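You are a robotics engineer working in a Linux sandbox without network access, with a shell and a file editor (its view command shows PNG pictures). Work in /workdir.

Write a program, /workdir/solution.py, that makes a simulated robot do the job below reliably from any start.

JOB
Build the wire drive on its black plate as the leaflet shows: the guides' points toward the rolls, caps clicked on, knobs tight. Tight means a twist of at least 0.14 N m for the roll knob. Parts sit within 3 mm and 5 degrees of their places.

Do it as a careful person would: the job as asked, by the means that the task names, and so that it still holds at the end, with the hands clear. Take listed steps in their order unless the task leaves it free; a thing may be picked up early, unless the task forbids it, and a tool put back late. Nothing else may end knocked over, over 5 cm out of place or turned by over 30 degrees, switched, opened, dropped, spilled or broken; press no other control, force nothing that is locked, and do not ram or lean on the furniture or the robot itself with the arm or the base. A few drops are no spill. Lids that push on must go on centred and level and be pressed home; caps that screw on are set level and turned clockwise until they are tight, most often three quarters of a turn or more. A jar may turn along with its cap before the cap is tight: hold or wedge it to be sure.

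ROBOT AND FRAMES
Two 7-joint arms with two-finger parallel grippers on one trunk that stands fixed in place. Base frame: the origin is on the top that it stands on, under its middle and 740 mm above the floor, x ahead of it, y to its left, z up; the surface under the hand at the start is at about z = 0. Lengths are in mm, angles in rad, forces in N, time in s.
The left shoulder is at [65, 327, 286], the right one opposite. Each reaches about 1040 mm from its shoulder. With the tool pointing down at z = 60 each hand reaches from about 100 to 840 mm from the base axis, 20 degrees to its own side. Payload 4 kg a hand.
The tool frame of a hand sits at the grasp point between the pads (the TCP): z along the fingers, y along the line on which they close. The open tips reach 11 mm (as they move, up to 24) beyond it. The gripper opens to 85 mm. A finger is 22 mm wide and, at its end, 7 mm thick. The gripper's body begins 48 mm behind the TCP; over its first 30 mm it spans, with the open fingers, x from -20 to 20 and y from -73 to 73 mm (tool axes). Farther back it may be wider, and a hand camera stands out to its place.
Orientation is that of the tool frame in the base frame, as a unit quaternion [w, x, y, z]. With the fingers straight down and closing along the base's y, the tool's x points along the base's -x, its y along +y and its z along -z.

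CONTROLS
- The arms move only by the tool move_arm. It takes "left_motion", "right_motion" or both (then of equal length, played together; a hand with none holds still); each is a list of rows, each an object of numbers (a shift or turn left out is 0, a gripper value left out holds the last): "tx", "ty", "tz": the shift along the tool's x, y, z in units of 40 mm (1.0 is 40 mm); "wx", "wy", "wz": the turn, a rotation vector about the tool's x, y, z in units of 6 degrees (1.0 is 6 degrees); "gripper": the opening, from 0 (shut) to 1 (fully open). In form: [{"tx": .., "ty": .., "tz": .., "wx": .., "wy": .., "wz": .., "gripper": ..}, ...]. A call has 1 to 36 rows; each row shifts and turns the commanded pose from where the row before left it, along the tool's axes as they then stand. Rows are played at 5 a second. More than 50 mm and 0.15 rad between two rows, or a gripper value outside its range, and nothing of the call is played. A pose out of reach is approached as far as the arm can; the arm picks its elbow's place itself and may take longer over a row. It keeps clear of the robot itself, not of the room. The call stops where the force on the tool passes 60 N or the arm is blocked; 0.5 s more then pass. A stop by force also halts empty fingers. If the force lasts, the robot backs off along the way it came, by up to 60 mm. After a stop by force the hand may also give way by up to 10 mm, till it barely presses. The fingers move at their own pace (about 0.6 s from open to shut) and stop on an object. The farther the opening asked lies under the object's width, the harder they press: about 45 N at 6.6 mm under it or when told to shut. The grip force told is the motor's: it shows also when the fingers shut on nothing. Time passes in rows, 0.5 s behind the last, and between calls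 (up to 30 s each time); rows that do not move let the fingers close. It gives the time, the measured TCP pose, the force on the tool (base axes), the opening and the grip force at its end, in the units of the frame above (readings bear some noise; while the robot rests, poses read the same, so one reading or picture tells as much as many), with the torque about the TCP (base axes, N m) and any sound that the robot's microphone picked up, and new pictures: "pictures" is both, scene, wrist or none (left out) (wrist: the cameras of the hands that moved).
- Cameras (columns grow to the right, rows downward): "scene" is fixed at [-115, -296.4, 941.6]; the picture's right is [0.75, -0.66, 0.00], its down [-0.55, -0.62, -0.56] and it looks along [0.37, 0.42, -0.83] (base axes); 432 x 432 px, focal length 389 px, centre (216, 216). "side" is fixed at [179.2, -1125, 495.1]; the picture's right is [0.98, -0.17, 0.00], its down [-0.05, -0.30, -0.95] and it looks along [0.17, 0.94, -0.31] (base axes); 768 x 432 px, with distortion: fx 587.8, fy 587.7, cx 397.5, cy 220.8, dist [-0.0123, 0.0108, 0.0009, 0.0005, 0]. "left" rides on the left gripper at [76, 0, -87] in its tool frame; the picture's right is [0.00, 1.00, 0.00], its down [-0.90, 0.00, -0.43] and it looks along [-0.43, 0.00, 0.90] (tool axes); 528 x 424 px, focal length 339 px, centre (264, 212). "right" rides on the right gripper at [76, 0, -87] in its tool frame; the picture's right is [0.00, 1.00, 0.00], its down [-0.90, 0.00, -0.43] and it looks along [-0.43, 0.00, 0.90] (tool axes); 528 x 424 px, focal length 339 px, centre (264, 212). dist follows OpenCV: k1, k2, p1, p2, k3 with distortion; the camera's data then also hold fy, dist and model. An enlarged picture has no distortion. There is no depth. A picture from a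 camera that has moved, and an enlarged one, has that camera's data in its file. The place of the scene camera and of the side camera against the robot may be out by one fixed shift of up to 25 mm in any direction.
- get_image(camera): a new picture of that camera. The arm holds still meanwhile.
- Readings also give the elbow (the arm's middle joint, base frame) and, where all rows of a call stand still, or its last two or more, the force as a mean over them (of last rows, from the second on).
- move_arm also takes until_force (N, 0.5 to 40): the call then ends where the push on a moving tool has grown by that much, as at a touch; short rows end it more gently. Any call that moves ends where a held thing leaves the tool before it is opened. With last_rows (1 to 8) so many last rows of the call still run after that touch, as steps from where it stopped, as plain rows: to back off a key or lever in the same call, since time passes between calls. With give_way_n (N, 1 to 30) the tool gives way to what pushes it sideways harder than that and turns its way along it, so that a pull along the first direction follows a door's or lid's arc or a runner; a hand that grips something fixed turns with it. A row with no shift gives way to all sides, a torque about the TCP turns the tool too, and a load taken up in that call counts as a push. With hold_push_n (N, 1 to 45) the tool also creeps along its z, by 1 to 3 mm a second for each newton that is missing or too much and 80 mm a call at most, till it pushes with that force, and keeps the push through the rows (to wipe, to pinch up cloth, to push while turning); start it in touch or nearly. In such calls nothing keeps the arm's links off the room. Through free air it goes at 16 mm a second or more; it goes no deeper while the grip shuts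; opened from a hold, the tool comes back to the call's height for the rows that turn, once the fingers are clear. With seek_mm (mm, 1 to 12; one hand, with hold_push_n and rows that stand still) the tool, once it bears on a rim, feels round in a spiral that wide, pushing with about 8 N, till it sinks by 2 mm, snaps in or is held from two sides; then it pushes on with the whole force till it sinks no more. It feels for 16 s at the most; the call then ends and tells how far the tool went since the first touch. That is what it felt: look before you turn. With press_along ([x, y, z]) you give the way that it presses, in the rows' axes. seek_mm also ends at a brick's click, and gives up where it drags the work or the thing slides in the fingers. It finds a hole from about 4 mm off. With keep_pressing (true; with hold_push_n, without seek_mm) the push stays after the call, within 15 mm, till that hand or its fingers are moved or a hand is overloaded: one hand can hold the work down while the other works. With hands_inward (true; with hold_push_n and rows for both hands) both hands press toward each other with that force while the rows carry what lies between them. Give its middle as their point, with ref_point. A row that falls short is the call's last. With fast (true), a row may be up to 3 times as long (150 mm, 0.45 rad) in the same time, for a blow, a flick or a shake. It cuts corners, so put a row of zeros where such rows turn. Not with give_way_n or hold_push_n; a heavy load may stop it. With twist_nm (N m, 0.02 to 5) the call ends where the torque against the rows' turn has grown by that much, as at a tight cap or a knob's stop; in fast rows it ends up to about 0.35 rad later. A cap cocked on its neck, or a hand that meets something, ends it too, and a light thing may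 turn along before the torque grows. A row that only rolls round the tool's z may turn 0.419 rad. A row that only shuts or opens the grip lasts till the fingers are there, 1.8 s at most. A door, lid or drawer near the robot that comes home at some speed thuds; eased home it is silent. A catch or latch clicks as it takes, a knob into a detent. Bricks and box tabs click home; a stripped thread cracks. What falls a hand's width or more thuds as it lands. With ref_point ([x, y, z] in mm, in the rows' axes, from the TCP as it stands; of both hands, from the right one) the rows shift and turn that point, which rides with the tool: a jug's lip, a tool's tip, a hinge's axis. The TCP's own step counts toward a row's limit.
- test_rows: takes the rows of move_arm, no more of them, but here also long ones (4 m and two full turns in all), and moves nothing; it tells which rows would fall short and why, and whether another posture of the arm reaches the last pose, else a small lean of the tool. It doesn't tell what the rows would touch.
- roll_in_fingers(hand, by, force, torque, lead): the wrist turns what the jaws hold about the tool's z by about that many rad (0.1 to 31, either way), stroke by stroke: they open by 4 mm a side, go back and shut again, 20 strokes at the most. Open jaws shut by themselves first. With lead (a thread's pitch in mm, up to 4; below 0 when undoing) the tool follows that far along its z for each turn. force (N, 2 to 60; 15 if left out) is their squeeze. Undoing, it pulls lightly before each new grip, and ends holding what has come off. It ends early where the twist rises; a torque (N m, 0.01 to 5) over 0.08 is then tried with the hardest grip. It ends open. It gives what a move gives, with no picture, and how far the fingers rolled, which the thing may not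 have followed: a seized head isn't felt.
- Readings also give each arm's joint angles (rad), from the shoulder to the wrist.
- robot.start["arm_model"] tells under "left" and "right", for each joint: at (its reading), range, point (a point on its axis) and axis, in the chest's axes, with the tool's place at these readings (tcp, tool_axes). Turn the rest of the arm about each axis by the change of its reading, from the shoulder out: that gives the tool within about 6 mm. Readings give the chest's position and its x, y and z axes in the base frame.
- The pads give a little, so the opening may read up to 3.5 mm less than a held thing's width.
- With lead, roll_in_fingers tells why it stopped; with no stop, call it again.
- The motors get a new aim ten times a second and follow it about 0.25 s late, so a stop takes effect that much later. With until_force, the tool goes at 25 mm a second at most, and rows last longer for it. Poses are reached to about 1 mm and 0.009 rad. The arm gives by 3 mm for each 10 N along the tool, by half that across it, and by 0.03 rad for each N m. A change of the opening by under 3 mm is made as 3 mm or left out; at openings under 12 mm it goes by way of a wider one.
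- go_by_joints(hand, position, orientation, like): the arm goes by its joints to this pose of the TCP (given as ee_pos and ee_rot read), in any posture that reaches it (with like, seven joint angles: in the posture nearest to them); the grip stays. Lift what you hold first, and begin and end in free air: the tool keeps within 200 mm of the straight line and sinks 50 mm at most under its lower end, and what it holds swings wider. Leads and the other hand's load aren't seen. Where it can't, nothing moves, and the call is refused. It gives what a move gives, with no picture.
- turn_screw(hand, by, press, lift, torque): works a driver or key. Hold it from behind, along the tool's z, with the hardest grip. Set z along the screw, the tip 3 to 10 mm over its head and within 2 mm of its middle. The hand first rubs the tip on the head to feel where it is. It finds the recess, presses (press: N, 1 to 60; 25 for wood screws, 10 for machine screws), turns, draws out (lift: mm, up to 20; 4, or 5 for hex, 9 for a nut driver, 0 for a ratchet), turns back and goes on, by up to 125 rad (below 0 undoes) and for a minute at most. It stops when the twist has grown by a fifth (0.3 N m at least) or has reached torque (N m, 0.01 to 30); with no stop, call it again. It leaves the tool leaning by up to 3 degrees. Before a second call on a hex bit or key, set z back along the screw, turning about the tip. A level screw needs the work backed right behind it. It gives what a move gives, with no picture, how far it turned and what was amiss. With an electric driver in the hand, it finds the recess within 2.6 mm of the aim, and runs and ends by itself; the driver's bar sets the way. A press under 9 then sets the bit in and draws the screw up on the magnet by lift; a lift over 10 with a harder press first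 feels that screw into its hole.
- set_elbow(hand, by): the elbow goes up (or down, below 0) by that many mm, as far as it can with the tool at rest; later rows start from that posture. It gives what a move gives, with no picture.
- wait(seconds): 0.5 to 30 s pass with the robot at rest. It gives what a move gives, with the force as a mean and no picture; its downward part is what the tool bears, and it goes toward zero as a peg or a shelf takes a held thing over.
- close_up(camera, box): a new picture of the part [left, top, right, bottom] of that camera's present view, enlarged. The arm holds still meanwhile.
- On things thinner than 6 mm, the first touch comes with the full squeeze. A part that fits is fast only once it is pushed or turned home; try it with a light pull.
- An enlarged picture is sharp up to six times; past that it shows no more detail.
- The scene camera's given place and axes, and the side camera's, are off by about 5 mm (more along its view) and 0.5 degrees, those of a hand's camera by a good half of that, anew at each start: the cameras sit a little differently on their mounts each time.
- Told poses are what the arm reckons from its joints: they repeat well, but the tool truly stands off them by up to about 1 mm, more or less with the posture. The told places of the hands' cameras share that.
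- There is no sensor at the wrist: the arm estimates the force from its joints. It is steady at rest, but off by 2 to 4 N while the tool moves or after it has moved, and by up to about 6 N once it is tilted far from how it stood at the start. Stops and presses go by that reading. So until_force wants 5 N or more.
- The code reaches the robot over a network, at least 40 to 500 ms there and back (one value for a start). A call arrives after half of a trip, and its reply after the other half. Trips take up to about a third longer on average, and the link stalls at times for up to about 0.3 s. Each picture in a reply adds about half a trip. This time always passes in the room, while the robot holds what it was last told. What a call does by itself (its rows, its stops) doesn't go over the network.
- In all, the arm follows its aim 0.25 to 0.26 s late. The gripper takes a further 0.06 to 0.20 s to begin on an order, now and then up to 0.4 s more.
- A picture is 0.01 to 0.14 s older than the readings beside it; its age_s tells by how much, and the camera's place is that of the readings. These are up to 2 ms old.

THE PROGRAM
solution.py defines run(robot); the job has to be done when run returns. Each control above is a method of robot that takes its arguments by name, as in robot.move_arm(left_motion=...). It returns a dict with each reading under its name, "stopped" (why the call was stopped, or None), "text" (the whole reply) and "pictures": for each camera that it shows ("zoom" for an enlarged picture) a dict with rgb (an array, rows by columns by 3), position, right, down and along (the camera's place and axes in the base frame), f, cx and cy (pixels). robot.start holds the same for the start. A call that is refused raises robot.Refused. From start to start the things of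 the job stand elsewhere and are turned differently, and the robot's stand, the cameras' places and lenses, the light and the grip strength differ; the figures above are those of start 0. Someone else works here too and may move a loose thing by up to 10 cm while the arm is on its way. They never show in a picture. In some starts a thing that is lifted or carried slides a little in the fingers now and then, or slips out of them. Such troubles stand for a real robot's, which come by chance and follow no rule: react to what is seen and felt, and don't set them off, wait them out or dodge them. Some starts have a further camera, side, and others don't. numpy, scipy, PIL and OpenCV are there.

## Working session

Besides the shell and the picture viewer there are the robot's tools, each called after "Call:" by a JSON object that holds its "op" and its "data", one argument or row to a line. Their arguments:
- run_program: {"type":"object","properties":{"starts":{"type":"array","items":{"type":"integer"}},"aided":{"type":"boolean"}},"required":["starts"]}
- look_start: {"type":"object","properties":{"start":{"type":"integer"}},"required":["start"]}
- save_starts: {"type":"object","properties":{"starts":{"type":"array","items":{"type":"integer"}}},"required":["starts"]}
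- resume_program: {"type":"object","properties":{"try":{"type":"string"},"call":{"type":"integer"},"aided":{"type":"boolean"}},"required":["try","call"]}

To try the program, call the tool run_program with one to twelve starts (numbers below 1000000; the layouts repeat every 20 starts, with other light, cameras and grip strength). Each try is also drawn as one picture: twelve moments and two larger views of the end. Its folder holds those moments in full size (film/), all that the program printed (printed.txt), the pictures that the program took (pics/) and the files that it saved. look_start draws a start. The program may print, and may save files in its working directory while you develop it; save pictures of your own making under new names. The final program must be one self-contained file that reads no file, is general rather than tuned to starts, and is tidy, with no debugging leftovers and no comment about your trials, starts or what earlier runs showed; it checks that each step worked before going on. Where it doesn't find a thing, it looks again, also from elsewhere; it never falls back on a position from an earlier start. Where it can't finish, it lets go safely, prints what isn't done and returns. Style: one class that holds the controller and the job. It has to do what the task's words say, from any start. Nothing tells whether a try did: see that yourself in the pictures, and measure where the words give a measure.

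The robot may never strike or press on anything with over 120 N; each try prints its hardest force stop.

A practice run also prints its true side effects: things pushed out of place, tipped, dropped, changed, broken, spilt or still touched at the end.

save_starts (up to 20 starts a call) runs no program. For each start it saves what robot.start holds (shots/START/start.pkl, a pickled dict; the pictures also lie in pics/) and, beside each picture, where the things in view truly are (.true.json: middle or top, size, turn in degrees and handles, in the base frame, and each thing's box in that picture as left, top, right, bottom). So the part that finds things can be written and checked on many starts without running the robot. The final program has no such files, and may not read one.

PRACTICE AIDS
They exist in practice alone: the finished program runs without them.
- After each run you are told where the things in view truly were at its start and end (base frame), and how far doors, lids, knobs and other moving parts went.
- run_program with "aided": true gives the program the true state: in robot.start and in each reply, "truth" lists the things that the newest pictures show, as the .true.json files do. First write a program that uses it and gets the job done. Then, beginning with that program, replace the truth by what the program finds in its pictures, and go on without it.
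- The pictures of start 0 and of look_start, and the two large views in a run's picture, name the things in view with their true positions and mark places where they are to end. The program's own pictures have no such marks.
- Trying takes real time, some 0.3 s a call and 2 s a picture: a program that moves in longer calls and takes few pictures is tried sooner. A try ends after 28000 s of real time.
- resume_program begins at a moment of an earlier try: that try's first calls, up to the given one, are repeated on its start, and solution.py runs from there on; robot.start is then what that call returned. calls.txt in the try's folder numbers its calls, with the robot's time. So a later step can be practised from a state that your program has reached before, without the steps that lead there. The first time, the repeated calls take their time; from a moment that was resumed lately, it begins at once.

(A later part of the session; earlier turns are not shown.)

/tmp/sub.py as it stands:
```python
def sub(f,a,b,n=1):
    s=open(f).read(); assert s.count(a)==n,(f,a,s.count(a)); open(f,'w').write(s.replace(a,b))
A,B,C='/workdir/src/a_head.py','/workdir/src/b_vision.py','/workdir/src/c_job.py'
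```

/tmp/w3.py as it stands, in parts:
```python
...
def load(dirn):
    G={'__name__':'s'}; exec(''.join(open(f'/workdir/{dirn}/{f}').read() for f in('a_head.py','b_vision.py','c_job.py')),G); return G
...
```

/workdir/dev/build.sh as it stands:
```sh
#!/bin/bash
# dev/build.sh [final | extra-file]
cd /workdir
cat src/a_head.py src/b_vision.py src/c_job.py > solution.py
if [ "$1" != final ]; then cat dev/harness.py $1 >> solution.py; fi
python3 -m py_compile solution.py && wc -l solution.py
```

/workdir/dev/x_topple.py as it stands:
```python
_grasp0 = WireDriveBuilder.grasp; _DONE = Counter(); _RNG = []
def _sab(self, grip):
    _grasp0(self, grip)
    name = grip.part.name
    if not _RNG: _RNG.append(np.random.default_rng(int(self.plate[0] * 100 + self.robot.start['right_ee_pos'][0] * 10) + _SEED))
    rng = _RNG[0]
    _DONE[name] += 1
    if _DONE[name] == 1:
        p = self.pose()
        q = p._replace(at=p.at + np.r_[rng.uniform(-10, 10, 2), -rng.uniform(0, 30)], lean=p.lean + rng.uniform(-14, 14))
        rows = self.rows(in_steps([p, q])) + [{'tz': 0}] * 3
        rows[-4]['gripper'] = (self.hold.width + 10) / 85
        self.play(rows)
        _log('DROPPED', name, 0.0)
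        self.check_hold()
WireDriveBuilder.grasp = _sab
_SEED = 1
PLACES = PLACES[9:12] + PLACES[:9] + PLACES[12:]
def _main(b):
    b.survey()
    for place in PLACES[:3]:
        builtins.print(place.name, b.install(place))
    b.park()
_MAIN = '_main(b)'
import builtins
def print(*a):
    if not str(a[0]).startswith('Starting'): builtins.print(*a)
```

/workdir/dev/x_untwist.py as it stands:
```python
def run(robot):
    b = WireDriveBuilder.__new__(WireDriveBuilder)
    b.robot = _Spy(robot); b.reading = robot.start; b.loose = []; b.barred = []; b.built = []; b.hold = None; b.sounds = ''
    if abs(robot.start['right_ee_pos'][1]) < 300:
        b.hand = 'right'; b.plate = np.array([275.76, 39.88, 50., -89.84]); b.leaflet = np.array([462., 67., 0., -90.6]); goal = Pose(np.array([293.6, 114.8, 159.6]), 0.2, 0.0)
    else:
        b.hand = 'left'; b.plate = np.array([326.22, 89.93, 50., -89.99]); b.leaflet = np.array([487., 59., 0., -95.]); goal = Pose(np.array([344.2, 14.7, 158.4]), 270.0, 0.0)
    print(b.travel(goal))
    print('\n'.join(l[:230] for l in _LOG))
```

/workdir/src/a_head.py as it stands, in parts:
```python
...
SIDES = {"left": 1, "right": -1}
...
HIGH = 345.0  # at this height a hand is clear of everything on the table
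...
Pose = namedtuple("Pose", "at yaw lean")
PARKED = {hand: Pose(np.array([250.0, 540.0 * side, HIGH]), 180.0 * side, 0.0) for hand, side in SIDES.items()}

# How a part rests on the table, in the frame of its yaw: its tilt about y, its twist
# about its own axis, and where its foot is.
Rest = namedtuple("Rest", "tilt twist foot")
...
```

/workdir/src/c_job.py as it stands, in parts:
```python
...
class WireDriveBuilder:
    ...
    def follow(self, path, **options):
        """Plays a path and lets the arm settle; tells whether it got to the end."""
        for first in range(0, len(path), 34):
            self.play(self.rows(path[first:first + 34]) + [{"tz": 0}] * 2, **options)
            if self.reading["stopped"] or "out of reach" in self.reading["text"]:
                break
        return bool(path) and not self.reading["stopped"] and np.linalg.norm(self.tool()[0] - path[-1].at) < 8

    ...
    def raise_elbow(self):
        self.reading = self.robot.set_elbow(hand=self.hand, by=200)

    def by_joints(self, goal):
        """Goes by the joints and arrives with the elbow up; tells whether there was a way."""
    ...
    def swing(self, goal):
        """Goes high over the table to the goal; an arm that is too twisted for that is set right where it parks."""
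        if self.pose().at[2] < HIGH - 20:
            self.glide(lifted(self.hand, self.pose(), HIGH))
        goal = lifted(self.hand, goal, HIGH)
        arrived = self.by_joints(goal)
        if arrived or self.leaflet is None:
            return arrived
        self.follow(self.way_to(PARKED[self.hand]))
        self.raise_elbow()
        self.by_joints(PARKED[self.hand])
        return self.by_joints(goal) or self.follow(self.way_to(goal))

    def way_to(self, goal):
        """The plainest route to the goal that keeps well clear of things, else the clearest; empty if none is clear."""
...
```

Call:
{"op": "resume_program", "data": {
  "try": "037_start7",
  "call": 90,
  "aided": true
}}

```text
start 7: the program ran to its end; ended at 204 s after 9 calls; force stops 0; side effects: wd inlet is still touched; picture: runs/038_start7/film.png
truly, at the start (base frame, mm): drive gear middle [303.0, 230.0, 12.0], turned -67.0 degrees; roll gear middle [218.0, 206.0, 12.0], turned -78.0 degrees; grooved feed roll middle [373.0, -114.0, 7.0], turned 24.0 degrees; roll gear middle [424.0, 345.0, 12.0], turned 19.0 degrees; grooved feed roll middle [283.0, -93.0, 7.0], turned 156.0 degrees; roll gear middle [190.0, 422.0, 12.0], turned 141.0 degrees; plain feed roll middle [114.0, 38.0, 7.0], turned 1.0 degrees; roll gear middle [248.0, 334.0, 12.0], turned 133.0 degrees; plain feed roll middle [385.0, -283.0, 7.0], turned 98.0 degrees; inlet wire guide middle [141.0, 155.0, 21.0], turned -71.0 degrees; middle wire guide middle [183.0, 348.0, 21.0], turned -90.0 degrees; outlet wire guide middle [408.0, 72.0, 21.0], turned 74.0 degrees; roll knob middle [169.0, -135.0, 14.0], turned 50.0 degrees; roll knob middle [88.0, -56.0, 14.0], turned -128.0 degrees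; axle cap middle [284.0, -158.0, 8.0], turned -168.0 degrees; axle cap middle [346.0, -402.0, 8.0], turned 55.0 degrees
truly, at the end (base frame, mm): drive gear middle [303.0, 230.0, 12.0], turned -67.0 degrees; roll gear middle [218.0, 206.0, 12.0], turned -78.0 degrees; grooved feed roll middle [373.0, -114.0, 7.0], turned 24.0 degrees; roll gear middle [424.0, 345.0, 12.0], turned 19.0 degrees; grooved feed roll middle [283.0, -93.0, 7.0], turned 156.0 degrees; roll gear middle [190.0, 422.0, 12.0], turned 141.0 degrees; plain feed roll middle [114.0, 38.0, 7.0], turned 1.0 degrees; roll gear middle [248.0, 334.0, 12.0], turned 133.0 degrees; plain feed roll middle [385.0, -283.0, 7.0], turned 98.0 degrees; inlet wire guide middle [294.0, 112.0, 129.0], turned -90.0 degrees; middle wire guide middle [183.0, 348.0, 21.0], turned -90.0 degrees; outlet wire guide middle [408.0, 72.0, 21.0], turned 74.0 degrees; roll knob middle [169.0, -135.0, 14.0], turned 50.0 degrees; roll knob middle [88.0, -56.0, 14.0], turned -128.0 degrees; axle cap middle [284.0, -158.0, 8.0], turned -168.0 degrees; axle cap middle [346.0, -402.0, 8.0], turned 55.0 degrees
True
   0    0.0 TRAVEL P(293.6,114.8,159.6,y0.2,l0.0)
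   1  179.9   > set_ r 0 {'by': 200} [341.1 -228.2 120.4] F [2.2 0.5 1.6] w 18.0 j 2.9 -0.4 2.5 2.3 0.4 0.6 0.9 {'right hand out of reach, approached as far as the arm can': 'row 1'}
   2  182.3   > move r 15  [358.6 -41.1 142.7] F [0.1 0.2 0.5] w 18.0 j 3.1 -1.0 1.6 1.9 1.0 1.4 0.7 {'right hand out of reach, approached as far as the arm can': 'row 8 (row 8: joint 1 at its end (1 is at the shoulder); short by 
   3  184.6   > move r 8  [357.6 -41.7 345.6] F [0.4 -0.5 1.0] w 18.0 j 3.0 -0.8 1.4 1.5 0.8 1.7 1.0 
   3  184.6   REFUSED go_by_joints it found no way there; nothing moved
   4  189.7   > move r 22  [250.6 -539.7 344.4] F [1.6 0.8 0.2] w 18.0 j 1.0 -0.7 1.1 1.8 0.6 1.7 -0.0 
   5  191.9   > set_ r 0 {'by': 200} [250.6 -539.6 344.3] F [1.3 1.1 0.1] w 18.0 j 0.5 -0.2 1.1 1.8 0.2 1.4 0.6 {'right hand out of reach, approached as far as the arm can': 'row 1'}
   6  196.3   > go_b r 0  [250.4 -539.7 345.1] F [0.5 0.7 0.6] w 18.0 j -0.8 -0.1 -0.0 1.8 0.0 1.4 0.8 
   7  202.3   > go_b r 0  [293.1 115.2 344.7] F [1.3 0.3 0.6] w 18.0 j 1.1 0.5 0.0 1.1 -0.0 1.5 2.1 
   8  204.3   > move r 7  [294.0 114.2 160.2] F [1.3 0.6 -0.3] w 18.0 j 1.1 0.6 0.0 1.5 -0.0 1.0 2.1
```

Call:
{"op": "resume_program", "data": {
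  "try": "037_start3",
  "call": 342,
  "aided": true
}}

```text
start 3: the program ran to its end; ended at 768 s after 9 calls; force stops 0; side effects: wd outlet is still touched; picture: runs/039_start3/film.png
truly, at the start (base frame, mm): drive gear middle [282.0, 385.0, 12.0], turned -28.0 degrees; roll gear middle [127.0, 84.0, 12.0], turned -65.0 degrees; grooved feed roll middle [187.0, -85.0, 7.0], turned 138.0 degrees; roll gear middle [282.0, 293.0, 12.0], turned 175.0 degrees; grooved feed roll middle [305.0, -238.0, 7.0], turned -121.0 degrees; roll gear middle [400.0, 398.0, 12.0], turned 40.0 degrees; plain feed roll middle [396.0, -207.0, 7.0], turned 164.0 degrees; roll gear middle [289.0, 528.0, 12.0], turned 120.0 degrees; plain feed roll middle [292.0, -72.0, 7.0], turned -167.0 degrees; inlet wire guide middle [168.0, 235.0, 21.0], turned -52.0 degrees; middle wire guide middle [472.0, 511.0, 21.0], turned 92.0 degrees; outlet wire guide middle [571.0, 435.0, 21.0], turned -35.0 degrees; roll knob middle [545.0, -245.0, 14.0], turned -124.0 degrees; roll knob middle [141.0, -160.0, 14.0], turned 86.0 degrees; axle cap middle [399.0, -43.0, 8.0], turned 24.0 degrees; axle cap middle [302.0, -172.0, 8.0], turned 129.0 degrees
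truly, at the end (base frame, mm): drive gear middle [282.0, 385.0, 12.0], turned -28.0 degrees; roll gear middle [127.0, 84.0, 12.0], turned -65.0 degrees; grooved feed roll middle [187.0, -85.0, 7.0], turned 138.0 degrees; roll gear middle [282.0, 293.0, 12.0], turned 175.0 degrees; grooved feed roll middle [305.0, -238.0, 7.0], turned -121.0 degrees; roll gear middle [400.0, 398.0, 12.0], turned 40.0 degrees; plain feed roll middle [396.0, -207.0, 7.0], turned 164.0 degrees; roll gear middle [289.0, 528.0, 12.0], turned 120.0 degrees; plain feed roll middle [292.0, -72.0, 7.0], turned -167.0 degrees; inlet wire guide middle [344.0, 163.0, 71.0], turned -90.0 degrees; middle wire guide middle [344.0, 90.0, 71.0], turned -90.0 degrees; outlet wire guide middle [424.0, 278.0, 312.0], turned 53.0 degrees; roll knob middle [545.0, -245.0, 14.0], turned -124.0 degrees; roll knob middle [141.0, -160.0, 14.0], turned 86.0 degrees; axle cap middle [399.0, -43.0, 8.0], turned 24.0 degrees; axle cap middle [302.0, -172.0, 8.0], turned 129.0 degrees
False
   0    0.0 TRAVEL P(344.2,14.7,158.4,y270.0,l0.0)
   1  756.8   > move l 19  [457.8 155.7 143.1] F [0.4 -3.6 -0.2] w 16.0 j 1.1 1.5 2.1 1.8 1.8 -2.0 -3.1 {'left hand out of reach, approached as far as the arm can': 'row 11 (row 11: joint 6, 7 at its end (1 is at the shoulder); sh
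   2  757.8   > move l 8  [456.8 158.0 187.5] F [0.6 -1.3 -2.5] w 16.0 j 1.1 1.4 2.1 1.8 1.9 -2.1 -3.1 {'left hand out of reach, approached as far as the arm can': 'row 2 (row 2: joint 6, 7 at its end (1 is at the shoulder); short
   2  757.8   REFUSED go_by_joints it found no way there; nothing moved
   3  762.2   > move l 18  [250.1 540.8 344.0] F [-0.7 -0.6 -0.2] w 16.0 j 0.6 0.5 2.1 1.8 2.7 -1.6 -1.6 
   4  764.2   > set_ l 0 {'by': 200} [250.0 540.9 343.9] F [0.8 -1.7 -1.3] w 16.0 j 1.1 0.2 2.2 1.8 3.0 -1.4 -2.0 {'left hand out of reach, approached as far as the arm can': 'row 1'}
   4  764.2   REFUSED go_by_joints it found no way there; nothing moved
   4  764.2   REFUSED go_by_joints it found no way there; nothing moved
   5  767.5   > move l 22  [422.8 276.7 343.7] F [2.9 -1.9 -0.2] w 16.0 j 1.0 1.0 2.2 1.6 2.3 -2.1 -3.1 {'left hand out of reach, approached as far as the arm can': 'row 12 (row 12: joint 6, 7 at its end (1 is at the shoulder); sh
   6  768.3   > move l 12  [422.5 275.9 342.0] F [0.9 -1.2 -1.9] w 16.0 j 1.0 1.0 2.2 1.6 2.3 -2.0 -3.1 {'left hand out of reach, approached as far as the arm can': 'row 1 (row 1: joint 6, 7 at its end (1 is at the shoulder); shor
```

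```bash
cd /workdir; python3 - <<'E'
exec(open('/tmp/sub.py').read())
sub(A,'''PARKED = {hand: Pose(np.array([250.0, 540.0 * side, HIGH]), 180.0 * side, 0.0) for hand, side in SIDES.items()}
''','''PARKED = {hand: Pose(np.array([250.0, 540.0 * side, HIGH]), 180.0 * side, 0.0) for hand, side in SIDES.items()}
# With the upper arm upright and the wrist straight, the joints can untwist while the hand stays put.
UNTWIST = {hand: Pose(np.array([540.0, 540.0 * side, 490.0]), 200.0 * side, 60.0) for hand, side in SIDES.items()}
''')
sub(C,'''        """Goes high over the table to the goal; an arm that is too twisted for that is set right where it parks."""''',
'''        """Goes high over the table to the goal, untwisting the arm if need be; tells whether there was a way."""''')
sub(C,'''        self.follow(self.way_to(PARKED[self.hand]))
        self.raise_elbow()
        self.by_joints(PARKED[self.hand])
''','''        self.follow(self.way_to(UNTWIST[self.hand]))
        self.raise_elbow()
        self.by_joints(UNTWIST[self.hand])
''')
E
dev/build.sh dev/x_untwist.py
```

```text
1720 solution.py
```

View /workdir/start0/pics/000_side.png

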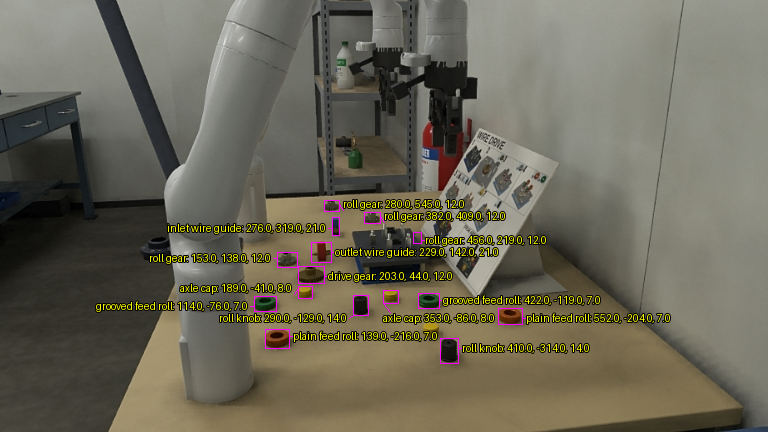

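Call:
{"op": "resume_program", "data": {
  "try": "037_start7",
  "call": 90,
  "aided": true
}}

```text
start 7: the program ran to its end; ended at 207 s after 9 calls; force stops 0; side effects: wd inlet is still touched; picture: runs/040_start7/film.png
truly, at the start (base frame, mm): drive gear middle [303.0, 230.0, 12.0], turned -67.0 degrees; roll gear middle [218.0, 206.0, 12.0], turned -78.0 degrees; grooved feed roll middle [373.0, -114.0, 7.0], turned 24.0 degrees; roll gear middle [424.0, 345.0, 12.0], turned 19.0 degrees; grooved feed roll middle [283.0, -93.0, 7.0], turned 156.0 degrees; roll gear middle [190.0, 422.0, 12.0], turned 141.0 degrees; plain feed roll middle [114.0, 38.0, 7.0], turned 1.0 degrees; roll gear middle [248.0, 334.0, 12.0], turned 133.0 degrees; plain feed roll middle [385.0, -283.0, 7.0], turned 98.0 degrees; inlet wire guide middle [141.0, 155.0, 21.0], turned -71.0 degrees; middle wire guide middle [183.0, 348.0, 21.0], turned -90.0 degrees; outlet wire guide middle [408.0, 72.0, 21.0], turned 74.0 degrees; roll knob middle [169.0, -135.0, 14.0], turned 50.0 degrees; roll knob middle [88.0, -56.0, 14.0], turned -128.0 degrees; axle cap middle [284.0, -158.0, 8.0], turned -168.0 degrees; axle cap middle [346.0, -402.0, 8.0], turned 55.0 degrees
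truly, at the end (base frame, mm): drive gear middle [303.0, 230.0, 12.0], turned -67.0 degrees; roll gear middle [218.0, 206.0, 12.0], turned -78.0 degrees; grooved feed roll middle [373.0, -114.0, 7.0], turned 24.0 degrees; roll gear middle [424.0, 345.0, 12.0], turned 19.0 degrees; grooved feed roll middle [283.0, -93.0, 7.0], turned 156.0 degrees; roll gear middle [190.0, 422.0, 12.0], turned 141.0 degrees; plain feed roll middle [114.0, 38.0, 7.0], turned 1.0 degrees; roll gear middle [248.0, 334.0, 12.0], turned 133.0 degrees; plain feed roll middle [385.0, -283.0, 7.0], turned 98.0 degrees; inlet wire guide middle [293.0, 113.0, 130.0], turned -90.0 degrees; middle wire guide middle [183.0, 348.0, 21.0], turned -90.0 degrees; outlet wire guide middle [408.0, 72.0, 21.0], turned 74.0 degrees; roll knob middle [169.0, -135.0, 14.0], turned 50.0 degrees; roll knob middle [88.0, -56.0, 14.0], turned -128.0 degrees; axle cap middle [284.0, -158.0, 8.0], turned -168.0 degrees; axle cap middle [346.0, -402.0, 8.0], turned 55.0 degrees
True
   0    0.0 TRAVEL P(293.6,114.8,159.6,y0.2,l0.0)
   1  179.9   > set_ r 0 {'by': 200} [341.1 -228.2 120.4] F [2.2 0.5 1.6] w 18.0 j 2.9 -0.4 2.5 2.3 0.4 0.6 0.9 {'right hand out of reach, approached as far as the arm can': 'row 1'}
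   2  182.4   > move r 15  [358.6 -41.3 143.7] F [-0.1 0.0 0.4] w 18.0 j 3.1 -1.0 1.6 1.9 1.0 1.4 0.7 {'right hand out of reach, approached as far as the arm can': 'row 8 (row 8: joint 1 at its end (1 is at the shoulder); short by
   3  184.6   > move r 8  [356.4 -42.5 344.4] F [0.5 -0.5 0.4] w 18.0 j 3.0 -0.8 1.4 1.5 0.8 1.7 1.0 
   3  184.6   REFUSED go_by_joints it found no way there; nothing moved
   4  191.3   > move r 30  [538.7 -540.1 490.2] F [1.3 0.6 0.5] w 18.0 j 0.9 -0.4 1.0 1.9 0.9 0.5 -0.7 
   5  193.3   > set_ r 0 {'by': 200} [539.0 -539.8 490.1] F [1.2 -0.1 0.9] w 18.0 j 0.5 -0.2 0.8 1.9 0.4 0.4 -0.3 {'right hand out of reach, approached as far as the arm can': 'row 1'}
   6  198.2   > go_b r 0  [540.4 -540.4 489.5] F [1.5 -0.4 1.2] w 18.0 j -1.1 -0.1 -0.5 1.9 -0.6 0.4 0.6 
   7  204.8   > go_b r 0  [293.3 114.9 344.7] F [2.0 0.7 -0.7] w 18.0 j 1.1 0.5 0.0 1.1 -0.0 1.5 2.1 
   8  206.9   > move r 7  [293.7 114.6 160.2] F [2.2 -0.6 -0.1] w 18.0 j 1.1 0.6 0.0 1.5 -0.0 1.0 2.1
```

Call:
{"op": "resume_program", "data": {
  "try": "037_start3",
  "call": 342,
  "aided": true
}}

```text
start 3: the program ran to its end; ended at 771 s after 9 calls; force stops 0; side effects: wd outlet is still touched; picture: runs/041_start3/film.png
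truly, at the start (base frame, mm): drive gear middle [282.0, 385.0, 12.0], turned -28.0 degrees; roll gear middle [127.0, 84.0, 12.0], turned -65.0 degrees; grooved feed roll middle [187.0, -85.0, 7.0], turned 138.0 degrees; roll gear middle [282.0, 293.0, 12.0], turned 175.0 degrees; grooved feed roll middle [305.0, -238.0, 7.0], turned -121.0 degrees; roll gear middle [400.0, 398.0, 12.0], turned 40.0 degrees; plain feed roll middle [396.0, -207.0, 7.0], turned 164.0 degrees; roll gear middle [289.0, 528.0, 12.0], turned 120.0 degrees; plain feed roll middle [292.0, -72.0, 7.0], turned -167.0 degrees; inlet wire guide middle [168.0, 235.0, 21.0], turned -52.0 degrees; middle wire guide middle [472.0, 511.0, 21.0], turned 92.0 degrees; outlet wire guide middle [571.0, 435.0, 21.0], turned -35.0 degrees; roll knob middle [545.0, -245.0, 14.0], turned -124.0 degrees; roll knob middle [141.0, -160.0, 14.0], turned 86.0 degrees; axle cap middle [399.0, -43.0, 8.0], turned 24.0 degrees; axle cap middle [302.0, -172.0, 8.0], turned 129.0 degrees
truly, at the end (base frame, mm): drive gear middle [282.0, 385.0, 12.0], turned -28.0 degrees; roll gear middle [127.0, 84.0, 12.0], turned -65.0 degrees; grooved feed roll middle [187.0, -85.0, 7.0], turned 138.0 degrees; roll gear middle [282.0, 293.0, 12.0], turned 175.0 degrees; grooved feed roll middle [305.0, -238.0, 7.0], turned -121.0 degrees; roll gear middle [400.0, 398.0, 12.0], turned 40.0 degrees; plain feed roll middle [396.0, -207.0, 7.0], turned 164.0 degrees; roll gear middle [289.0, 528.0, 12.0], turned 120.0 degrees; plain feed roll middle [292.0, -72.0, 7.0], turned -167.0 degrees; inlet wire guide middle [344.0, 163.0, 71.0], turned -90.0 degrees; middle wire guide middle [344.0, 90.0, 71.0], turned -90.0 degrees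; outlet wire guide middle [458.0, 333.0, 338.0], turned 63.0 degrees; roll knob middle [545.0, -245.0, 14.0], turned -124.0 degrees; axle cap middle [399.0, -43.0, 8.0], turned 24.0 degrees; axle cap middle [302.0, -172.0, 8.0], turned 129.0 degrees; axle cap middle [423.0, -264.0, 8.0], turned 0.0 degrees
False
   0    0.0 TRAVEL P(344.2,14.7,158.4,y270.0,l0.0)
   1  756.8   > move l 19  [457.8 155.7 143.1] F [0.4 -3.6 -0.2] w 16.0 j 1.1 1.5 2.1 1.8 1.8 -2.0 -3.1 {'left hand out of reach, approached as far as the arm can': 'row 11 (row 11: joint 6, 7 at its end (1 is at the shoulder); sh
   2  757.8   > move l 8  [456.8 158.0 187.5] F [0.6 -1.3 -2.5] w 16.0 j 1.1 1.4 2.1 1.8 1.9 -2.1 -3.1 {'left hand out of reach, approached as far as the arm can': 'row 2 (row 2: joint 6, 7 at its end (1 is at the shoulder); short
   2  757.8   REFUSED go_by_joints it found no way there; nothing moved
   3  762.8   > move l 21  [540.1 540.6 490.0] F [1.5 -1.1 -2.9] w 16.0 j 0.8 0.7 2.3 1.9 1.6 -1.3 -1.9 
   4  766.1   > set_ l 0 {'by': 200} [540.6 540.5 489.4] F [-0.3 -2.0 -3.2] w 16.0 j 1.9 0.2 2.6 1.9 2.3 -0.5 -2.3 {'left hand out of reach, approached as far as the arm can': 'row 1'}
   4  766.1   REFUSED go_by_joints it found no way there; nothing moved
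   4  766.1   REFUSED go_by_joints it found no way there; nothing moved
   5  770.3   > move l 26  [453.3 321.6 366.2] F [-0.1 -3.6 -0.5] w 16.0 j 0.9 1.3 2.6 1.6 2.1 -2.1 -3.1 {'left hand out of reach, approached as far as the arm can': 'row 12 (row 12: joint 6, 7 at its end (1 is at the shoulder); s
   6  771.1   > move l 18  [452.0 321.0 364.0] F [0.8 -2.5 -0.2] w 16.0 j 0.9 1.3 2.6 1.7 2.1 -2.0 -3.1 {'left hand out of reach, approached as far as the arm can': 'row 1 (row 1: joint 6, 7 at its end (1 is at the shoulder); shor
```

```bash
cd /workdir; python3 - <<'E'
exec(open('/tmp/sub.py').read())
sub(C,'''        self.by_joints(UNTWIST[self.hand])
''','''        self.by_joints(PARKED[self.hand])
''')
E
dev/build.sh dev/x_untwist.py
```

```text
1720 solution.py
```

Call:
{"op": "resume_program", "data": {
  "try": "037_start3",
  "call": 342,
  "aided": true
}}

```text
start 3: the program ran to its end; ended at 771 s after 9 calls; force stops 0; side effects: wd outlet is still touched; picture: runs/042_start3/film.png
truly, at the start (base frame, mm): drive gear middle [282.0, 385.0, 12.0], turned -28.0 degrees; roll gear middle [127.0, 84.0, 12.0], turned -65.0 degrees; grooved feed roll middle [187.0, -85.0, 7.0], turned 138.0 degrees; roll gear middle [282.0, 293.0, 12.0], turned 175.0 degrees; grooved feed roll middle [305.0, -238.0, 7.0], turned -121.0 degrees; roll gear middle [400.0, 398.0, 12.0], turned 40.0 degrees; plain feed roll middle [396.0, -207.0, 7.0], turned 164.0 degrees; roll gear middle [289.0, 528.0, 12.0], turned 120.0 degrees; plain feed roll middle [292.0, -72.0, 7.0], turned -167.0 degrees; inlet wire guide middle [168.0, 235.0, 21.0], turned -52.0 degrees; middle wire guide middle [472.0, 511.0, 21.0], turned 92.0 degrees; outlet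 wire guide middle [571.0, 435.0, 21.0], turned -35.0 degrees; roll knob middle [545.0, -245.0, 14.0], turned -124.0 degrees; roll knob middle [141.0, -160.0, 14.0], turned 86.0 degrees; axle cap middle [399.0, -43.0, 8.0], turned 24.0 degrees; axle cap middle [302.0, -172.0, 8.0], turned 129.0 degrees
truly, at the end (base frame, mm): drive gear middle [282.0, 385.0, 12.0], turned -28.0 degrees; roll gear middle [127.0, 84.0, 12.0], turned -65.0 degrees; grooved feed roll middle [187.0, -85.0, 7.0], turned 138.0 degrees; roll gear middle [282.0, 293.0, 12.0], turned 175.0 degrees; grooved feed roll middle [305.0, -238.0, 7.0], turned -121.0 degrees; roll gear middle [400.0, 398.0, 12.0], turned 40.0 degrees; plain feed roll middle [396.0, -207.0, 7.0], turned 164.0 degrees; roll gear middle [289.0, 528.0, 12.0], turned 120.0 degrees; plain feed roll middle [292.0, -72.0, 7.0], turned -167.0 degrees; inlet wire guide middle [344.0, 163.0, 71.0], turned -90.0 degrees; middle wire guide middle [344.0, 90.0, 71.0], turned -90.0 degrees; outlet wire guide middle [460.0, 334.0, 337.0], turned 62.0 degrees; roll knob middle [545.0, -245.0, 14.0], turned -124.0 degrees; axle cap middle [399.0, -43.0, 8.0], turned 24.0 degrees; axle cap middle [302.0, -172.0, 8.0], turned 129.0 degrees; axle cap middle [423.0, -264.0, 8.0], turned 0.0 degrees
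False
   0    0.0 TRAVEL P(344.2,14.7,158.4,y270.0,l0.0)
   1  756.8   > move l 19  [457.8 155.7 143.1] F [0.4 -3.6 -0.2] w 16.0 j 1.1 1.5 2.1 1.8 1.8 -2.0 -3.1 {'left hand out of reach, approached as far as the arm can': 'row 11 (row 11: joint 6, 7 at its end (1 is at the shoulder); sh
   2  757.8   > move l 8  [456.8 158.0 187.5] F [0.6 -1.3 -2.5] w 16.0 j 1.1 1.4 2.1 1.8 1.9 -2.1 -3.1 {'left hand out of reach, approached as far as the arm can': 'row 2 (row 2: joint 6, 7 at its end (1 is at the shoulder); short
   2  757.8   REFUSED go_by_joints it found no way there; nothing moved
   3  762.8   > move l 21  [540.1 540.8 489.4] F [1.2 -2.1 -3.1] w 16.0 j 0.8 0.7 2.3 1.9 1.6 -1.3 -1.9 
   4  766.0   > set_ l 0 {'by': 200} [540.4 540.7 489.2] F [0.9 -1.7 -2.7] w 16.0 j 1.9 0.2 2.6 1.9 2.3 -0.5 -2.3 {'left hand out of reach, approached as far as the arm can': 'row 1'}
   4  766.0   REFUSED go_by_joints it found no way there; nothing moved
   4  766.0   REFUSED go_by_joints it found no way there; nothing moved
   5  769.7   > move l 26  [456.1 323.5 366.2] F [1.1 -2.3 0.0] w 16.0 j 0.9 1.3 2.6 1.6 2.1 -2.1 -3.1 {'left hand out of reach, approached as far as the arm can': 'row 12 (row 12: joint 6, 7 at its end (1 is at the shoulder); sho
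   6  770.5   > move l 18  [453.5 322.1 363.4] F [0.0 -2.3 -1.6] w 16.0 j 0.9 1.3 2.6 1.7 2.1 -2.0 -3.1 {'left hand out of reach, approached as far as the arm can': 'row 1 (row 1: joint 6, 7 at its end (1 is at the shoulder); shor
```

```bash
cd /workdir; cat > /tmp/fk.py <<'E'
import pickle,glob,numpy as np
from scipy.spatial.transform import Rotation as R
np.set_printoptions(suppress=True,precision=1,linewidth=160)
M=pickle.load(open(glob.glob('/workdir/shots/*/start.pkl')[0],'rb'))['arm_model']
def fk(h,q):
    m=M[h]; p=np.array(m['tcp']); A=np.array(m['tool_axes'])
    for k in range(6,-1,-1):
        r=R.from_rotvec(np.array(m['axis'][k])/np.linalg.norm(m['axis'][k])*(q[k]-m['at'][k])).as_matrix(); c=np.array(m['point'][k])
        p=c+r@(p-c)
    return p+[0,0,285.5]
def dev(h,a,b):
    a,b=np.array(a),np.array(b); P=np.array([fk(h,a+(b-a)*t) for t in np.linspace(0,1,21)])
    d=P[-1]-P[0]; t=np.clip((P-P[0])@d/(d@d+1e-9),0,1); off=np.linalg.norm(P-P[0]-t[:,None]*d,axis=1)
    return P[0],P[-1],round(off.max()),round(min(P[0,2],P[-1,2])-P[:,2].min())
if __name__=='__main__':
    a=[1.9,.2,2.6,1.9,2.3,-.5,-2.3]
    print(dev('left',a,[-.48,-.1,0,1.9,0,.35,.1]))
    print(dev('left',a,[-.9,-.1,0,1.8,0,1.4,.8]))
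    print(dev('left',[1.1,.2,2.2,1.8,3.0,-1.4,-2.0],[-.9,-.1,0,1.8,0,1.4,.8]))
    print('ok ones'); print(dev('left',[1.6,.9,2.0,1.4,2.2,-2.0,-3.1],[-.9,-.1,0,1.8,0,1.4,.8]))
    print(dev('right',[1.7,1.3,2.1,1.6,2.0,-2.1,-3.1],[1.3,.5,.3,1.1,-.1,1.6,-1.0]))
E
python3 /tmp/fk.py; grep -v "fit_edges" runs/037_start3/log.txt | sed -n '/^ 378 /,/^ 383 /p' | cut -c1-200
```

```text
(array([538.8, 535.5, 496.7]), array([524.6, 570.4, 463.3]), 97, 0)
(array([538.8, 535.5, 496.7]), array([236.7, 550.5, 354.4]), 274, 2)
(array([255.9, 557.7, 352.9]), array([236.7, 550.5, 354.4]), 382, 0)
ok ones
(array([354.5,  13.9, 363. ]), array([236.7, 550.5, 354.4]), 541, 1)
(array([289.3,  34.4, 229.8]), array([279.9, 120.9, 340.8]), 410, 9)
 378  812.6       > get_image
 379  812.6       > close_up
 379  812.6       = True
 380  815.1 > move l 7  [343.7 16.0 344.9] F [1.2 0.2 -1.0] w 26.0 j 1.6 0.9 2.0 1.4 2.2 -2.0 -3.1 
 381  832.8 > go_b l 0  [250.0 539.8 344.6] F [2.1 -2.6 -0.2] w 26.0 j -0.9 -0.1 -0.0 1.8 -0.0 1.4 0.8 
```

```bash
cd /workdir; python3 - <<'E'
exec(open('/tmp/sub.py').read())
sub(A,'''# With the upper arm upright and the wrist straight, the joints can untwist while the hand stays put.
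UNTWIST = {hand: Pose(np.array([540.0, 540.0 * side, 490.0]), 200.0 * side, 60.0) for hand, side in SIDES.items()}
''','')
sub(C,'''        self.follow(self.way_to(UNTWIST[self.hand]))
''','''        self.follow(self.way_to(PARKED[self.hand]))  # with the upper arm upright, the shoulder can untwist
''')
sub(C,'''        """Goes high over the table to the goal, untwisting the arm if need be; tells whether there was a way."""''',
'''        """Goes high over the table to above the goal; tells whether there was a way."""''')
E
sed -n '/def raise_elbow/,/def way_to/p' src/c_job.py; sed -i 's/^_SEED = .*/_SEED = 2/' dev/x_topple.py; dev/build.sh dev/x_topple.py
```

```text
    def raise_elbow(self):
        self.reading = self.robot.set_elbow(hand=self.hand, by=200)

    def by_joints(self, goal):
        """Goes by the joints and arrives with the elbow up; tells whether there was a way."""
        side, azimuth = SIDES[self.hand], heading(wrist_of(self.hand, goal))
        like = np.radians([-side * azimuth, 10, 0, 95, 0, 75, 180 - side * (goal.yaw - azimuth)])
        orientation = np.roll(Rotation.from_matrix(tool_axes(goal.yaw, goal.lean)).as_quat(), 1)
        try:
            self.reading = self.robot.go_by_joints(hand=self.hand, position=goal.at.tolist(),
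                                                   orientation=orientation.tolist(), like=like.tolist())
        except self.robot.Refused:
            return False
        return True

    def swing(self, goal):
        """Goes high over the table to above the goal; tells whether there was a way."""
        if self.pose().at[2] < HIGH - 20:
            self.glide(lifted(self.hand, self.pose(), HIGH))
        goal = lifted(self.hand, goal, HIGH)
        arrived = self.by_joints(goal)
        if arrived or self.leaflet is None:
            return arrived
        self.follow(self.way_to(PARKED[self.hand]))  # with the upper arm upright, the shoulder can untwist
        self.raise_elbow()
        self.by_joints(PARKED[self.hand])
        return self.by_joints(goal) or self.follow(self.way_to(goal))

    def way_to(self, goal):
1736 solution.py
```

Call:
{"op": "run_program", "data": {
  "starts": [7,12,3,2,19,10],
  "aided": true
}}

```text
start 7: the program ran to its end; ended at 498 s after 240 calls; force stops 0; side effects: none; picture: runs/043_start7/film.png
truly, at the start (base frame, mm): drive gear middle [303.0, 230.0, 12.0], turned -67.0 degrees; roll gear middle [218.0, 206.0, 12.0], turned -78.0 degrees; grooved feed roll middle [373.0, -114.0, 7.0], turned 24.0 degrees; roll gear middle [424.0, 345.0, 12.0], turned 19.0 degrees; grooved feed roll middle [283.0, -93.0, 7.0], turned 156.0 degrees; roll gear middle [190.0, 422.0, 12.0], turned 141.0 degrees; plain feed roll middle [114.0, 38.0, 7.0], turned 1.0 degrees; roll gear middle [248.0, 334.0, 12.0], turned 133.0 degrees; plain feed roll middle [385.0, -283.0, 7.0], turned 98.0 degrees; inlet wire guide middle [141.0, 155.0, 21.0], turned -71.0 degrees; middle wire guide middle [183.0,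 348.0, 21.0], turned -90.0 degrees; outlet wire guide middle [408.0, 72.0, 21.0], turned 74.0 degrees; roll knob middle [169.0, -135.0, 14.0], turned 50.0 degrees; roll knob middle [88.0, -56.0, 14.0], turned -128.0 degrees; axle cap middle [284.0, -158.0, 8.0], turned -168.0 degrees; axle cap middle [346.0, -402.0, 8.0], turned 55.0 degrees
truly, at the end (base frame, mm): drive gear middle [303.0, 230.0, 12.0], turned -67.0 degrees; roll gear middle [218.0, 206.0, 12.0], turned -78.0 degrees; grooved feed roll middle [373.0, -114.0, 7.0], turned 24.0 degrees; roll gear middle [424.0, 345.0, 12.0], turned 19.0 degrees; grooved feed roll middle [283.0, -93.0, 7.0], turned 156.0 degrees; roll gear middle [190.0, 422.0, 12.0], turned 141.0 degrees; plain feed roll middle [114.0, 38.0, 7.0], turned 1.0 degrees; roll gear middle [248.0, 334.0, 12.0], turned 133.0 degrees; plain feed roll middle [385.0, -283.0, 7.0], turned 98.0 degrees; inlet wire guide middle [294.0, 113.0, 71.0], turned -90.0 degrees; middle wire guide middle [294.0, 40.0, 71.0], turned -90.0 degrees; outlet wire guide middle [294.0, -33.0, 71.0], turned 90.0 degrees; roll knob middle [169.0, -135.0, 14.0], turned 50.0 degrees; roll knob middle [88.0, -56.0, 14.0], turned -128.0 degrees; axle cap middle [284.0, -158.0, 8.0], turned -168.0 degrees; axle cap middle [346.0, -402.0, 8.0], turned 55.0 degrees
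inlet guide True
middle guide True
outlet guide True
calls 239 t 497.6 cpu 59 troubles []

start 12: the program ran to its end; ended at 298 s after 167 calls; force stops 0; side effects: none; picture: runs/043_start12/film.png
truly, at the start (base frame, mm): drive gear middle [243.0, 56.0, 12.0], turned -127.0 degrees; roll gear middle [500.0, 318.0, 12.0], turned -88.0 degrees; grooved feed roll middle [261.0, -144.0, 7.0], turned -135.0 degrees; roll gear middle [274.0, 171.0, 12.0], turned -15.0 degrees; grooved feed roll middle [437.0, -289.0, 7.0], turned 114.0 degrees; roll gear middle [485.0, 82.0, 12.0], turned 65.0 degrees; plain feed roll middle [132.0, -237.0, 7.0], turned 87.0 degrees; roll gear middle [417.0, 174.0, 12.0], turned -123.0 degrees; plain feed roll middle [186.0, -392.0, 7.0], turned -126.0 degrees; inlet wire guide middle [533.0, 381.0, 21.0], turned -127.0 degrees; middle wire guide middle [433.0, 255.0, 21.0], turned 93.0 degrees; outlet wire guide middle [409.0, 324.0, 21.0], turned 136.0 degrees; roll knob middle [308.0, -295.0, 14.0], turned -62.0 degrees; roll knob middle [342.0, -469.0, 14.0], turned -139.0 degrees; axle cap middle [587.0, -356.0, 8.0], turned 79.0 degrees; axle cap middle [374.0, -168.0, 8.0], turned 180.0 degrees
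truly, at the end (base frame, mm): drive gear middle [243.0, 56.0, 12.0], turned -127.0 degrees; roll gear middle [500.0, 318.0, 12.0], turned -88.0 degrees; grooved feed roll middle [261.0, -144.0, 7.0], turned -135.0 degrees; roll gear middle [274.0, 171.0, 12.0], turned -15.0 degrees; grooved feed roll middle [437.0, -289.0, 7.0], turned 114.0 degrees; roll gear middle [485.0, 82.0, 12.0], turned 65.0 degrees; plain feed roll middle [132.0, -237.0, 7.0], turned 87.0 degrees; roll gear middle [417.0, 174.0, 12.0], turned -123.0 degrees; plain feed roll middle [186.0, -392.0, 7.0], turned -126.0 degrees; inlet wire guide middle [394.0, 63.0, 71.0], turned -90.0 degrees; middle wire guide middle [394.0, -10.0, 71.0], turned 90.0 degrees; outlet wire guide middle [394.0, -83.0, 71.0], turned 90.0 degrees; roll knob middle [308.0, -295.0, 14.0], turned -62.0 degrees; roll knob middle [342.0, -469.0, 14.0], turned -139.0 degrees; axle cap middle [587.0, -356.0, 8.0], turned 79.0 degrees; axle cap middle [374.0, -168.0, 8.0], turned 180.0 degrees
inlet guide True
middle guide True
outlet guide True
calls 167 t 297.9 cpu 26 troubles []

start 3: the program ran to its end; ended at 511 s after 233 calls; force stops 0; side effects: none; picture: runs/043_start3/film.png
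truly, at the start (base frame, mm): drive gear middle [282.0, 385.0, 12.0], turned -28.0 degrees; roll gear middle [127.0, 84.0, 12.0], turned -65.0 degrees; grooved feed roll middle [187.0, -85.0, 7.0], turned 138.0 degrees; roll gear middle [282.0, 293.0, 12.0], turned 175.0 degrees; grooved feed roll middle [305.0, -238.0, 7.0], turned -121.0 degrees; roll gear middle [400.0, 398.0, 12.0], turned 40.0 degrees; plain feed roll middle [396.0, -207.0, 7.0], turned 164.0 degrees; roll gear middle [289.0, 528.0, 12.0], turned 120.0 degrees; plain feed roll middle [292.0, -72.0, 7.0], turned -167.0 degrees; inlet wire guide middle [168.0, 235.0, 21.0], turned -52.0 degrees; middle wire guide middle [472.0, 511.0, 21.0], turned 92.0 degrees; outlet wire guide middle [571.0, 435.0, 21.0], turned -35.0 degrees; roll knob middle [545.0, -245.0, 14.0], turned -124.0 degrees; roll knob middle [141.0, -160.0, 14.0], turned 86.0 degrees; axle cap middle [399.0, -43.0, 8.0], turned 24.0 degrees; axle cap middle [302.0, -172.0, 8.0], turned 129.0 degrees
truly, at the end (base frame, mm): drive gear middle [282.0, 385.0, 12.0], turned -28.0 degrees; roll gear middle [127.0, 84.0, 12.0], turned -65.0 degrees; grooved feed roll middle [187.0, -85.0, 7.0], turned 138.0 degrees; roll gear middle [282.0, 293.0, 12.0], turned 175.0 degrees; grooved feed roll middle [305.0, -238.0, 7.0], turned -121.0 degrees; roll gear middle [400.0, 398.0, 12.0], turned 40.0 degrees; plain feed roll middle [396.0, -207.0, 7.0], turned 164.0 degrees; roll gear middle [289.0, 528.0, 12.0], turned 120.0 degrees; plain feed roll middle [292.0, -72.0, 7.0], turned -167.0 degrees; inlet wire guide middle [344.0, 163.0, 71.0], turned -90.0 degrees; middle wire guide middle [344.0, 90.0, 71.0], turned 90.0 degrees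; outlet wire guide middle [344.0, 17.0, 71.0], turned 90.0 degrees; roll knob middle [545.0, -245.0, 14.0], turned -124.0 degrees; roll knob middle [141.0, -160.0, 14.0], turned 86.0 degrees; axle cap middle [399.0, -43.0, 8.0], turned 24.0 degrees; axle cap middle [302.0, -172.0, 8.0], turned 129.0 degrees
inlet guide True
middle guide True
outlet guide True
calls 233 t 510.7 cpu 89 troubles []

start 2: the program ran to its end; ended at 754 s after 323 calls; force stops 0; side effects: none; picture: runs/043_start2/film.png
truly, at the start (base frame, mm): drive gear middle [502.0, 17.0, 12.0], turned -125.0 degrees; roll gear middle [166.0, -52.0, 12.0], turned 129.0 degrees; grooved feed roll middle [284.0, -251.0, 7.0], turned -17.0 degrees; roll gear middle [360.0, 258.0, 12.0], turned 102.0 degrees; grooved feed roll middle [204.0, -322.0, 7.0], turned 21.0 degrees; roll gear middle [330.0, 162.0, 12.0], turned -95.0 degrees; plain feed roll middle [514.0, -134.0, 7.0], turned -179.0 degrees; roll gear middle [510.0, 110.0, 12.0], turned 133.0 degrees; plain feed roll middle [515.0, -389.0, 7.0], turned -53.0 degrees; inlet wire guide middle [562.0, 312.0, 21.0], turned -78.0 degrees; middle wire guide middle [430.0, 93.0, 21.0], turned -171.0 degrees; outlet wire guide middle [282.0, -13.0, 21.0], turned -154.0 degrees; roll knob middle [253.0, -74.0, 14.0], turned -142.0 degrees; roll knob middle [268.0, -318.0, 14.0], turned 89.0 degrees; axle cap middle [220.0, -174.0, 8.0], turned -23.0 degrees; axle cap middle [249.0, -388.0, 8.0], turned 108.0 degrees
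truly, at the end (base frame, mm): drive gear middle [502.0, 17.0, 12.0], turned -125.0 degrees; roll gear middle [166.0, -52.0, 12.0], turned 129.0 degrees; grooved feed roll middle [284.0, -251.0, 7.0], turned -17.0 degrees; roll gear middle [360.0, 258.0, 12.0], turned 102.0 degrees; grooved feed roll middle [204.0, -322.0, 7.0], turned 21.0 degrees; roll gear middle [330.0, 162.0, 12.0], turned -95.0 degrees; plain feed roll middle [514.0, -134.0, 7.0], turned -179.0 degrees; roll gear middle [510.0, 110.0, 12.0], turned 133.0 degrees; plain feed roll middle [515.0, -389.0, 7.0], turned -53.0 degrees; inlet wire guide middle [394.0, -36.0, 71.0], turned -90.0 degrees; middle wire guide middle [394.0, -110.0, 71.0], turned -90.0 degrees; outlet wire guide middle [394.0, -183.0, 71.0], turned 90.0 degrees; roll knob middle [253.0, -74.0, 14.0], turned -142.0 degrees; roll knob middle [268.0, -318.0, 14.0], turned 89.0 degrees; axle cap middle [220.0, -174.0, 8.0], turned -23.0 degrees; axle cap middle [249.0, -388.0, 8.0], turned 108.0 degrees
inlet guide True
middle guide True
outlet guide True
calls 323 t 753.9 cpu 143 troubles []

start 19: the program ran to its end; ended at 712 s after 309 calls; force stops 0; side effects: none; picture: runs/043_start19/film.png
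truly, at the start (base frame, mm): drive gear middle [376.0, 247.0, 12.0], turned -107.0 degrees; roll gear middle [221.0, 244.0, 12.0], turned -43.0 degrees; grooved feed roll middle [155.0, -129.0, 7.0], turned -33.0 degrees; roll gear middle [253.0, 80.0, 12.0], turned -80.0 degrees; grooved feed roll middle [242.0, -539.0, 7.0], turned 40.0 degrees; roll gear middle [338.0, 63.0, 12.0], turned 85.0 degrees; plain feed roll middle [224.0, -323.0, 7.0], turned 118.0 degrees; roll gear middle [124.0, 89.0, 12.0], turned 40.0 degrees; plain feed roll middle [81.0, -82.0, 7.0], turned 124.0 degrees; inlet wire guide middle [133.0, 11.0, 21.0], turned -5.0 degrees; middle wire guide middle [270.0, 129.0, 21.0], turned 5.0 degrees; outlet wire guide middle [99.0, 188.0, 21.0], turned 80.0 degrees; roll knob middle [153.0, -387.0, 14.0], turned -43.0 degrees; roll knob middle [478.0, -416.0, 14.0], turned -38.0 degrees; axle cap middle [104.0, -204.0, 8.0], turned 25.0 degrees; axle cap middle [302.0, -409.0, 8.0], turned -2.0 degrees
truly, at the end (base frame, mm): drive gear middle [376.0, 247.0, 12.0], turned -107.0 degrees; roll gear middle [221.0, 244.0, 12.0], turned -43.0 degrees; grooved feed roll middle [155.0, -129.0, 7.0], turned -33.0 degrees; roll gear middle [253.0, 80.0, 12.0], turned -80.0 degrees; grooved feed roll middle [242.0, -539.0, 7.0], turned 40.0 degrees; roll gear middle [338.0, 63.0, 12.0], turned 85.0 degrees; plain feed roll middle [224.0, -323.0, 7.0], turned 118.0 degrees; roll gear middle [124.0, 89.0, 12.0], turned 40.0 degrees; plain feed roll middle [81.0, -82.0, 7.0], turned 124.0 degrees; inlet wire guide middle [79.0, -2.0, 17.0], turned 69.0 degrees; middle wire guide middle [294.0, -110.0, 71.0], turned -91.0 degrees; outlet wire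 guide middle [294.0, -183.0, 71.0], turned 90.0 degrees; roll knob middle [153.0, -387.0, 14.0], turned -43.0 degrees; roll knob middle [478.0, -416.0, 14.0], turned -38.0 degrees; axle cap middle [104.0, -204.0, 8.0], turned 25.0 degrees; axle cap middle [302.0, -409.0, 8.0], turned -2.0 degrees
No inlet guide is to be seen within reach.
inlet guide False
middle guide True
outlet guide True
calls 309 t 711.4 cpu 89 troubles []

start 10: the program ran to its end; ended at 639 s after 289 calls; force stops 0; side effects: none; picture: runs/043_start10/film.png
truly, at the start (base frame, mm): drive gear middle [343.0, 213.0, 12.0], turned -113.0 degrees; roll gear middle [171.0, 84.0, 12.0], turned -29.0 degrees; grooved feed roll middle [145.0, 7.0, 7.0], turned -77.0 degrees; roll gear middle [421.0, 283.0, 12.0], turned 176.0 degrees; grooved feed roll middle [233.0, -432.0, 7.0], turned 98.0 degrees; roll gear middle [422.0, 82.0, 12.0], turned -84.0 degrees; plain feed roll middle [153.0, -117.0, 7.0], turned -102.0 degrees; roll gear middle [265.0, 149.0, 12.0], turned -48.0 degrees; plain feed roll middle [52.0, -110.0, 7.0], turned -159.0 degrees; inlet wire guide middle [288.0, 285.0, 21.0], turned 141.0 degrees; middle wire guide middle [233.0, 367.0, 21.0], turned -31.0 degrees; outlet wire guide middle [161.0, 170.0, 21.0], turned -172.0 degrees; roll knob middle [408.0, -459.0, 14.0], turned 65.0 degrees; roll knob middle [204.0, 8.0, 14.0], turned 87.0 degrees; axle cap middle [251.0, -178.0, 8.0], turned 68.0 degrees; axle cap middle [164.0, -189.0, 8.0], turned -5.0 degrees
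truly, at the end (base frame, mm): drive gear middle [343.0, 213.0, 12.0], turned -113.0 degrees; roll gear middle [171.0, 84.0, 12.0], turned -29.0 degrees; grooved feed roll middle [145.0, 7.0, 7.0], turned -77.0 degrees; roll gear middle [421.0, 283.0, 12.0], turned 176.0 degrees; grooved feed roll middle [233.0, -432.0, 7.0], turned 98.0 degrees; roll gear middle [422.0, 82.0, 12.0], turned -84.0 degrees; plain feed roll middle [153.0, -117.0, 7.0], turned -102.0 degrees; roll gear middle [265.0, 149.0, 12.0], turned -48.0 degrees; plain feed roll middle [52.0, -110.0, 7.0], turned -159.0 degrees; inlet wire guide middle [344.0, 63.0, 71.0], turned -90.0 degrees; middle wire guide middle [344.0, -10.0, 71.0], turned 90.0 degrees; outlet wire guide middle [344.0, -83.0, 71.0], turned 90.0 degrees; roll knob middle [408.0, -459.0, 14.0], turned 65.0 degrees; roll knob middle [204.0, 8.0, 14.0], turned 87.0 degrees; axle cap middle [251.0, -178.0, 8.0], turned 68.0 degrees; axle cap middle [164.0, -189.0, 8.0], turned -5.0 degrees
inlet guide True
middle guide True
outlet guide True
calls 289 t 639.2 cpu 98 troubles []
```

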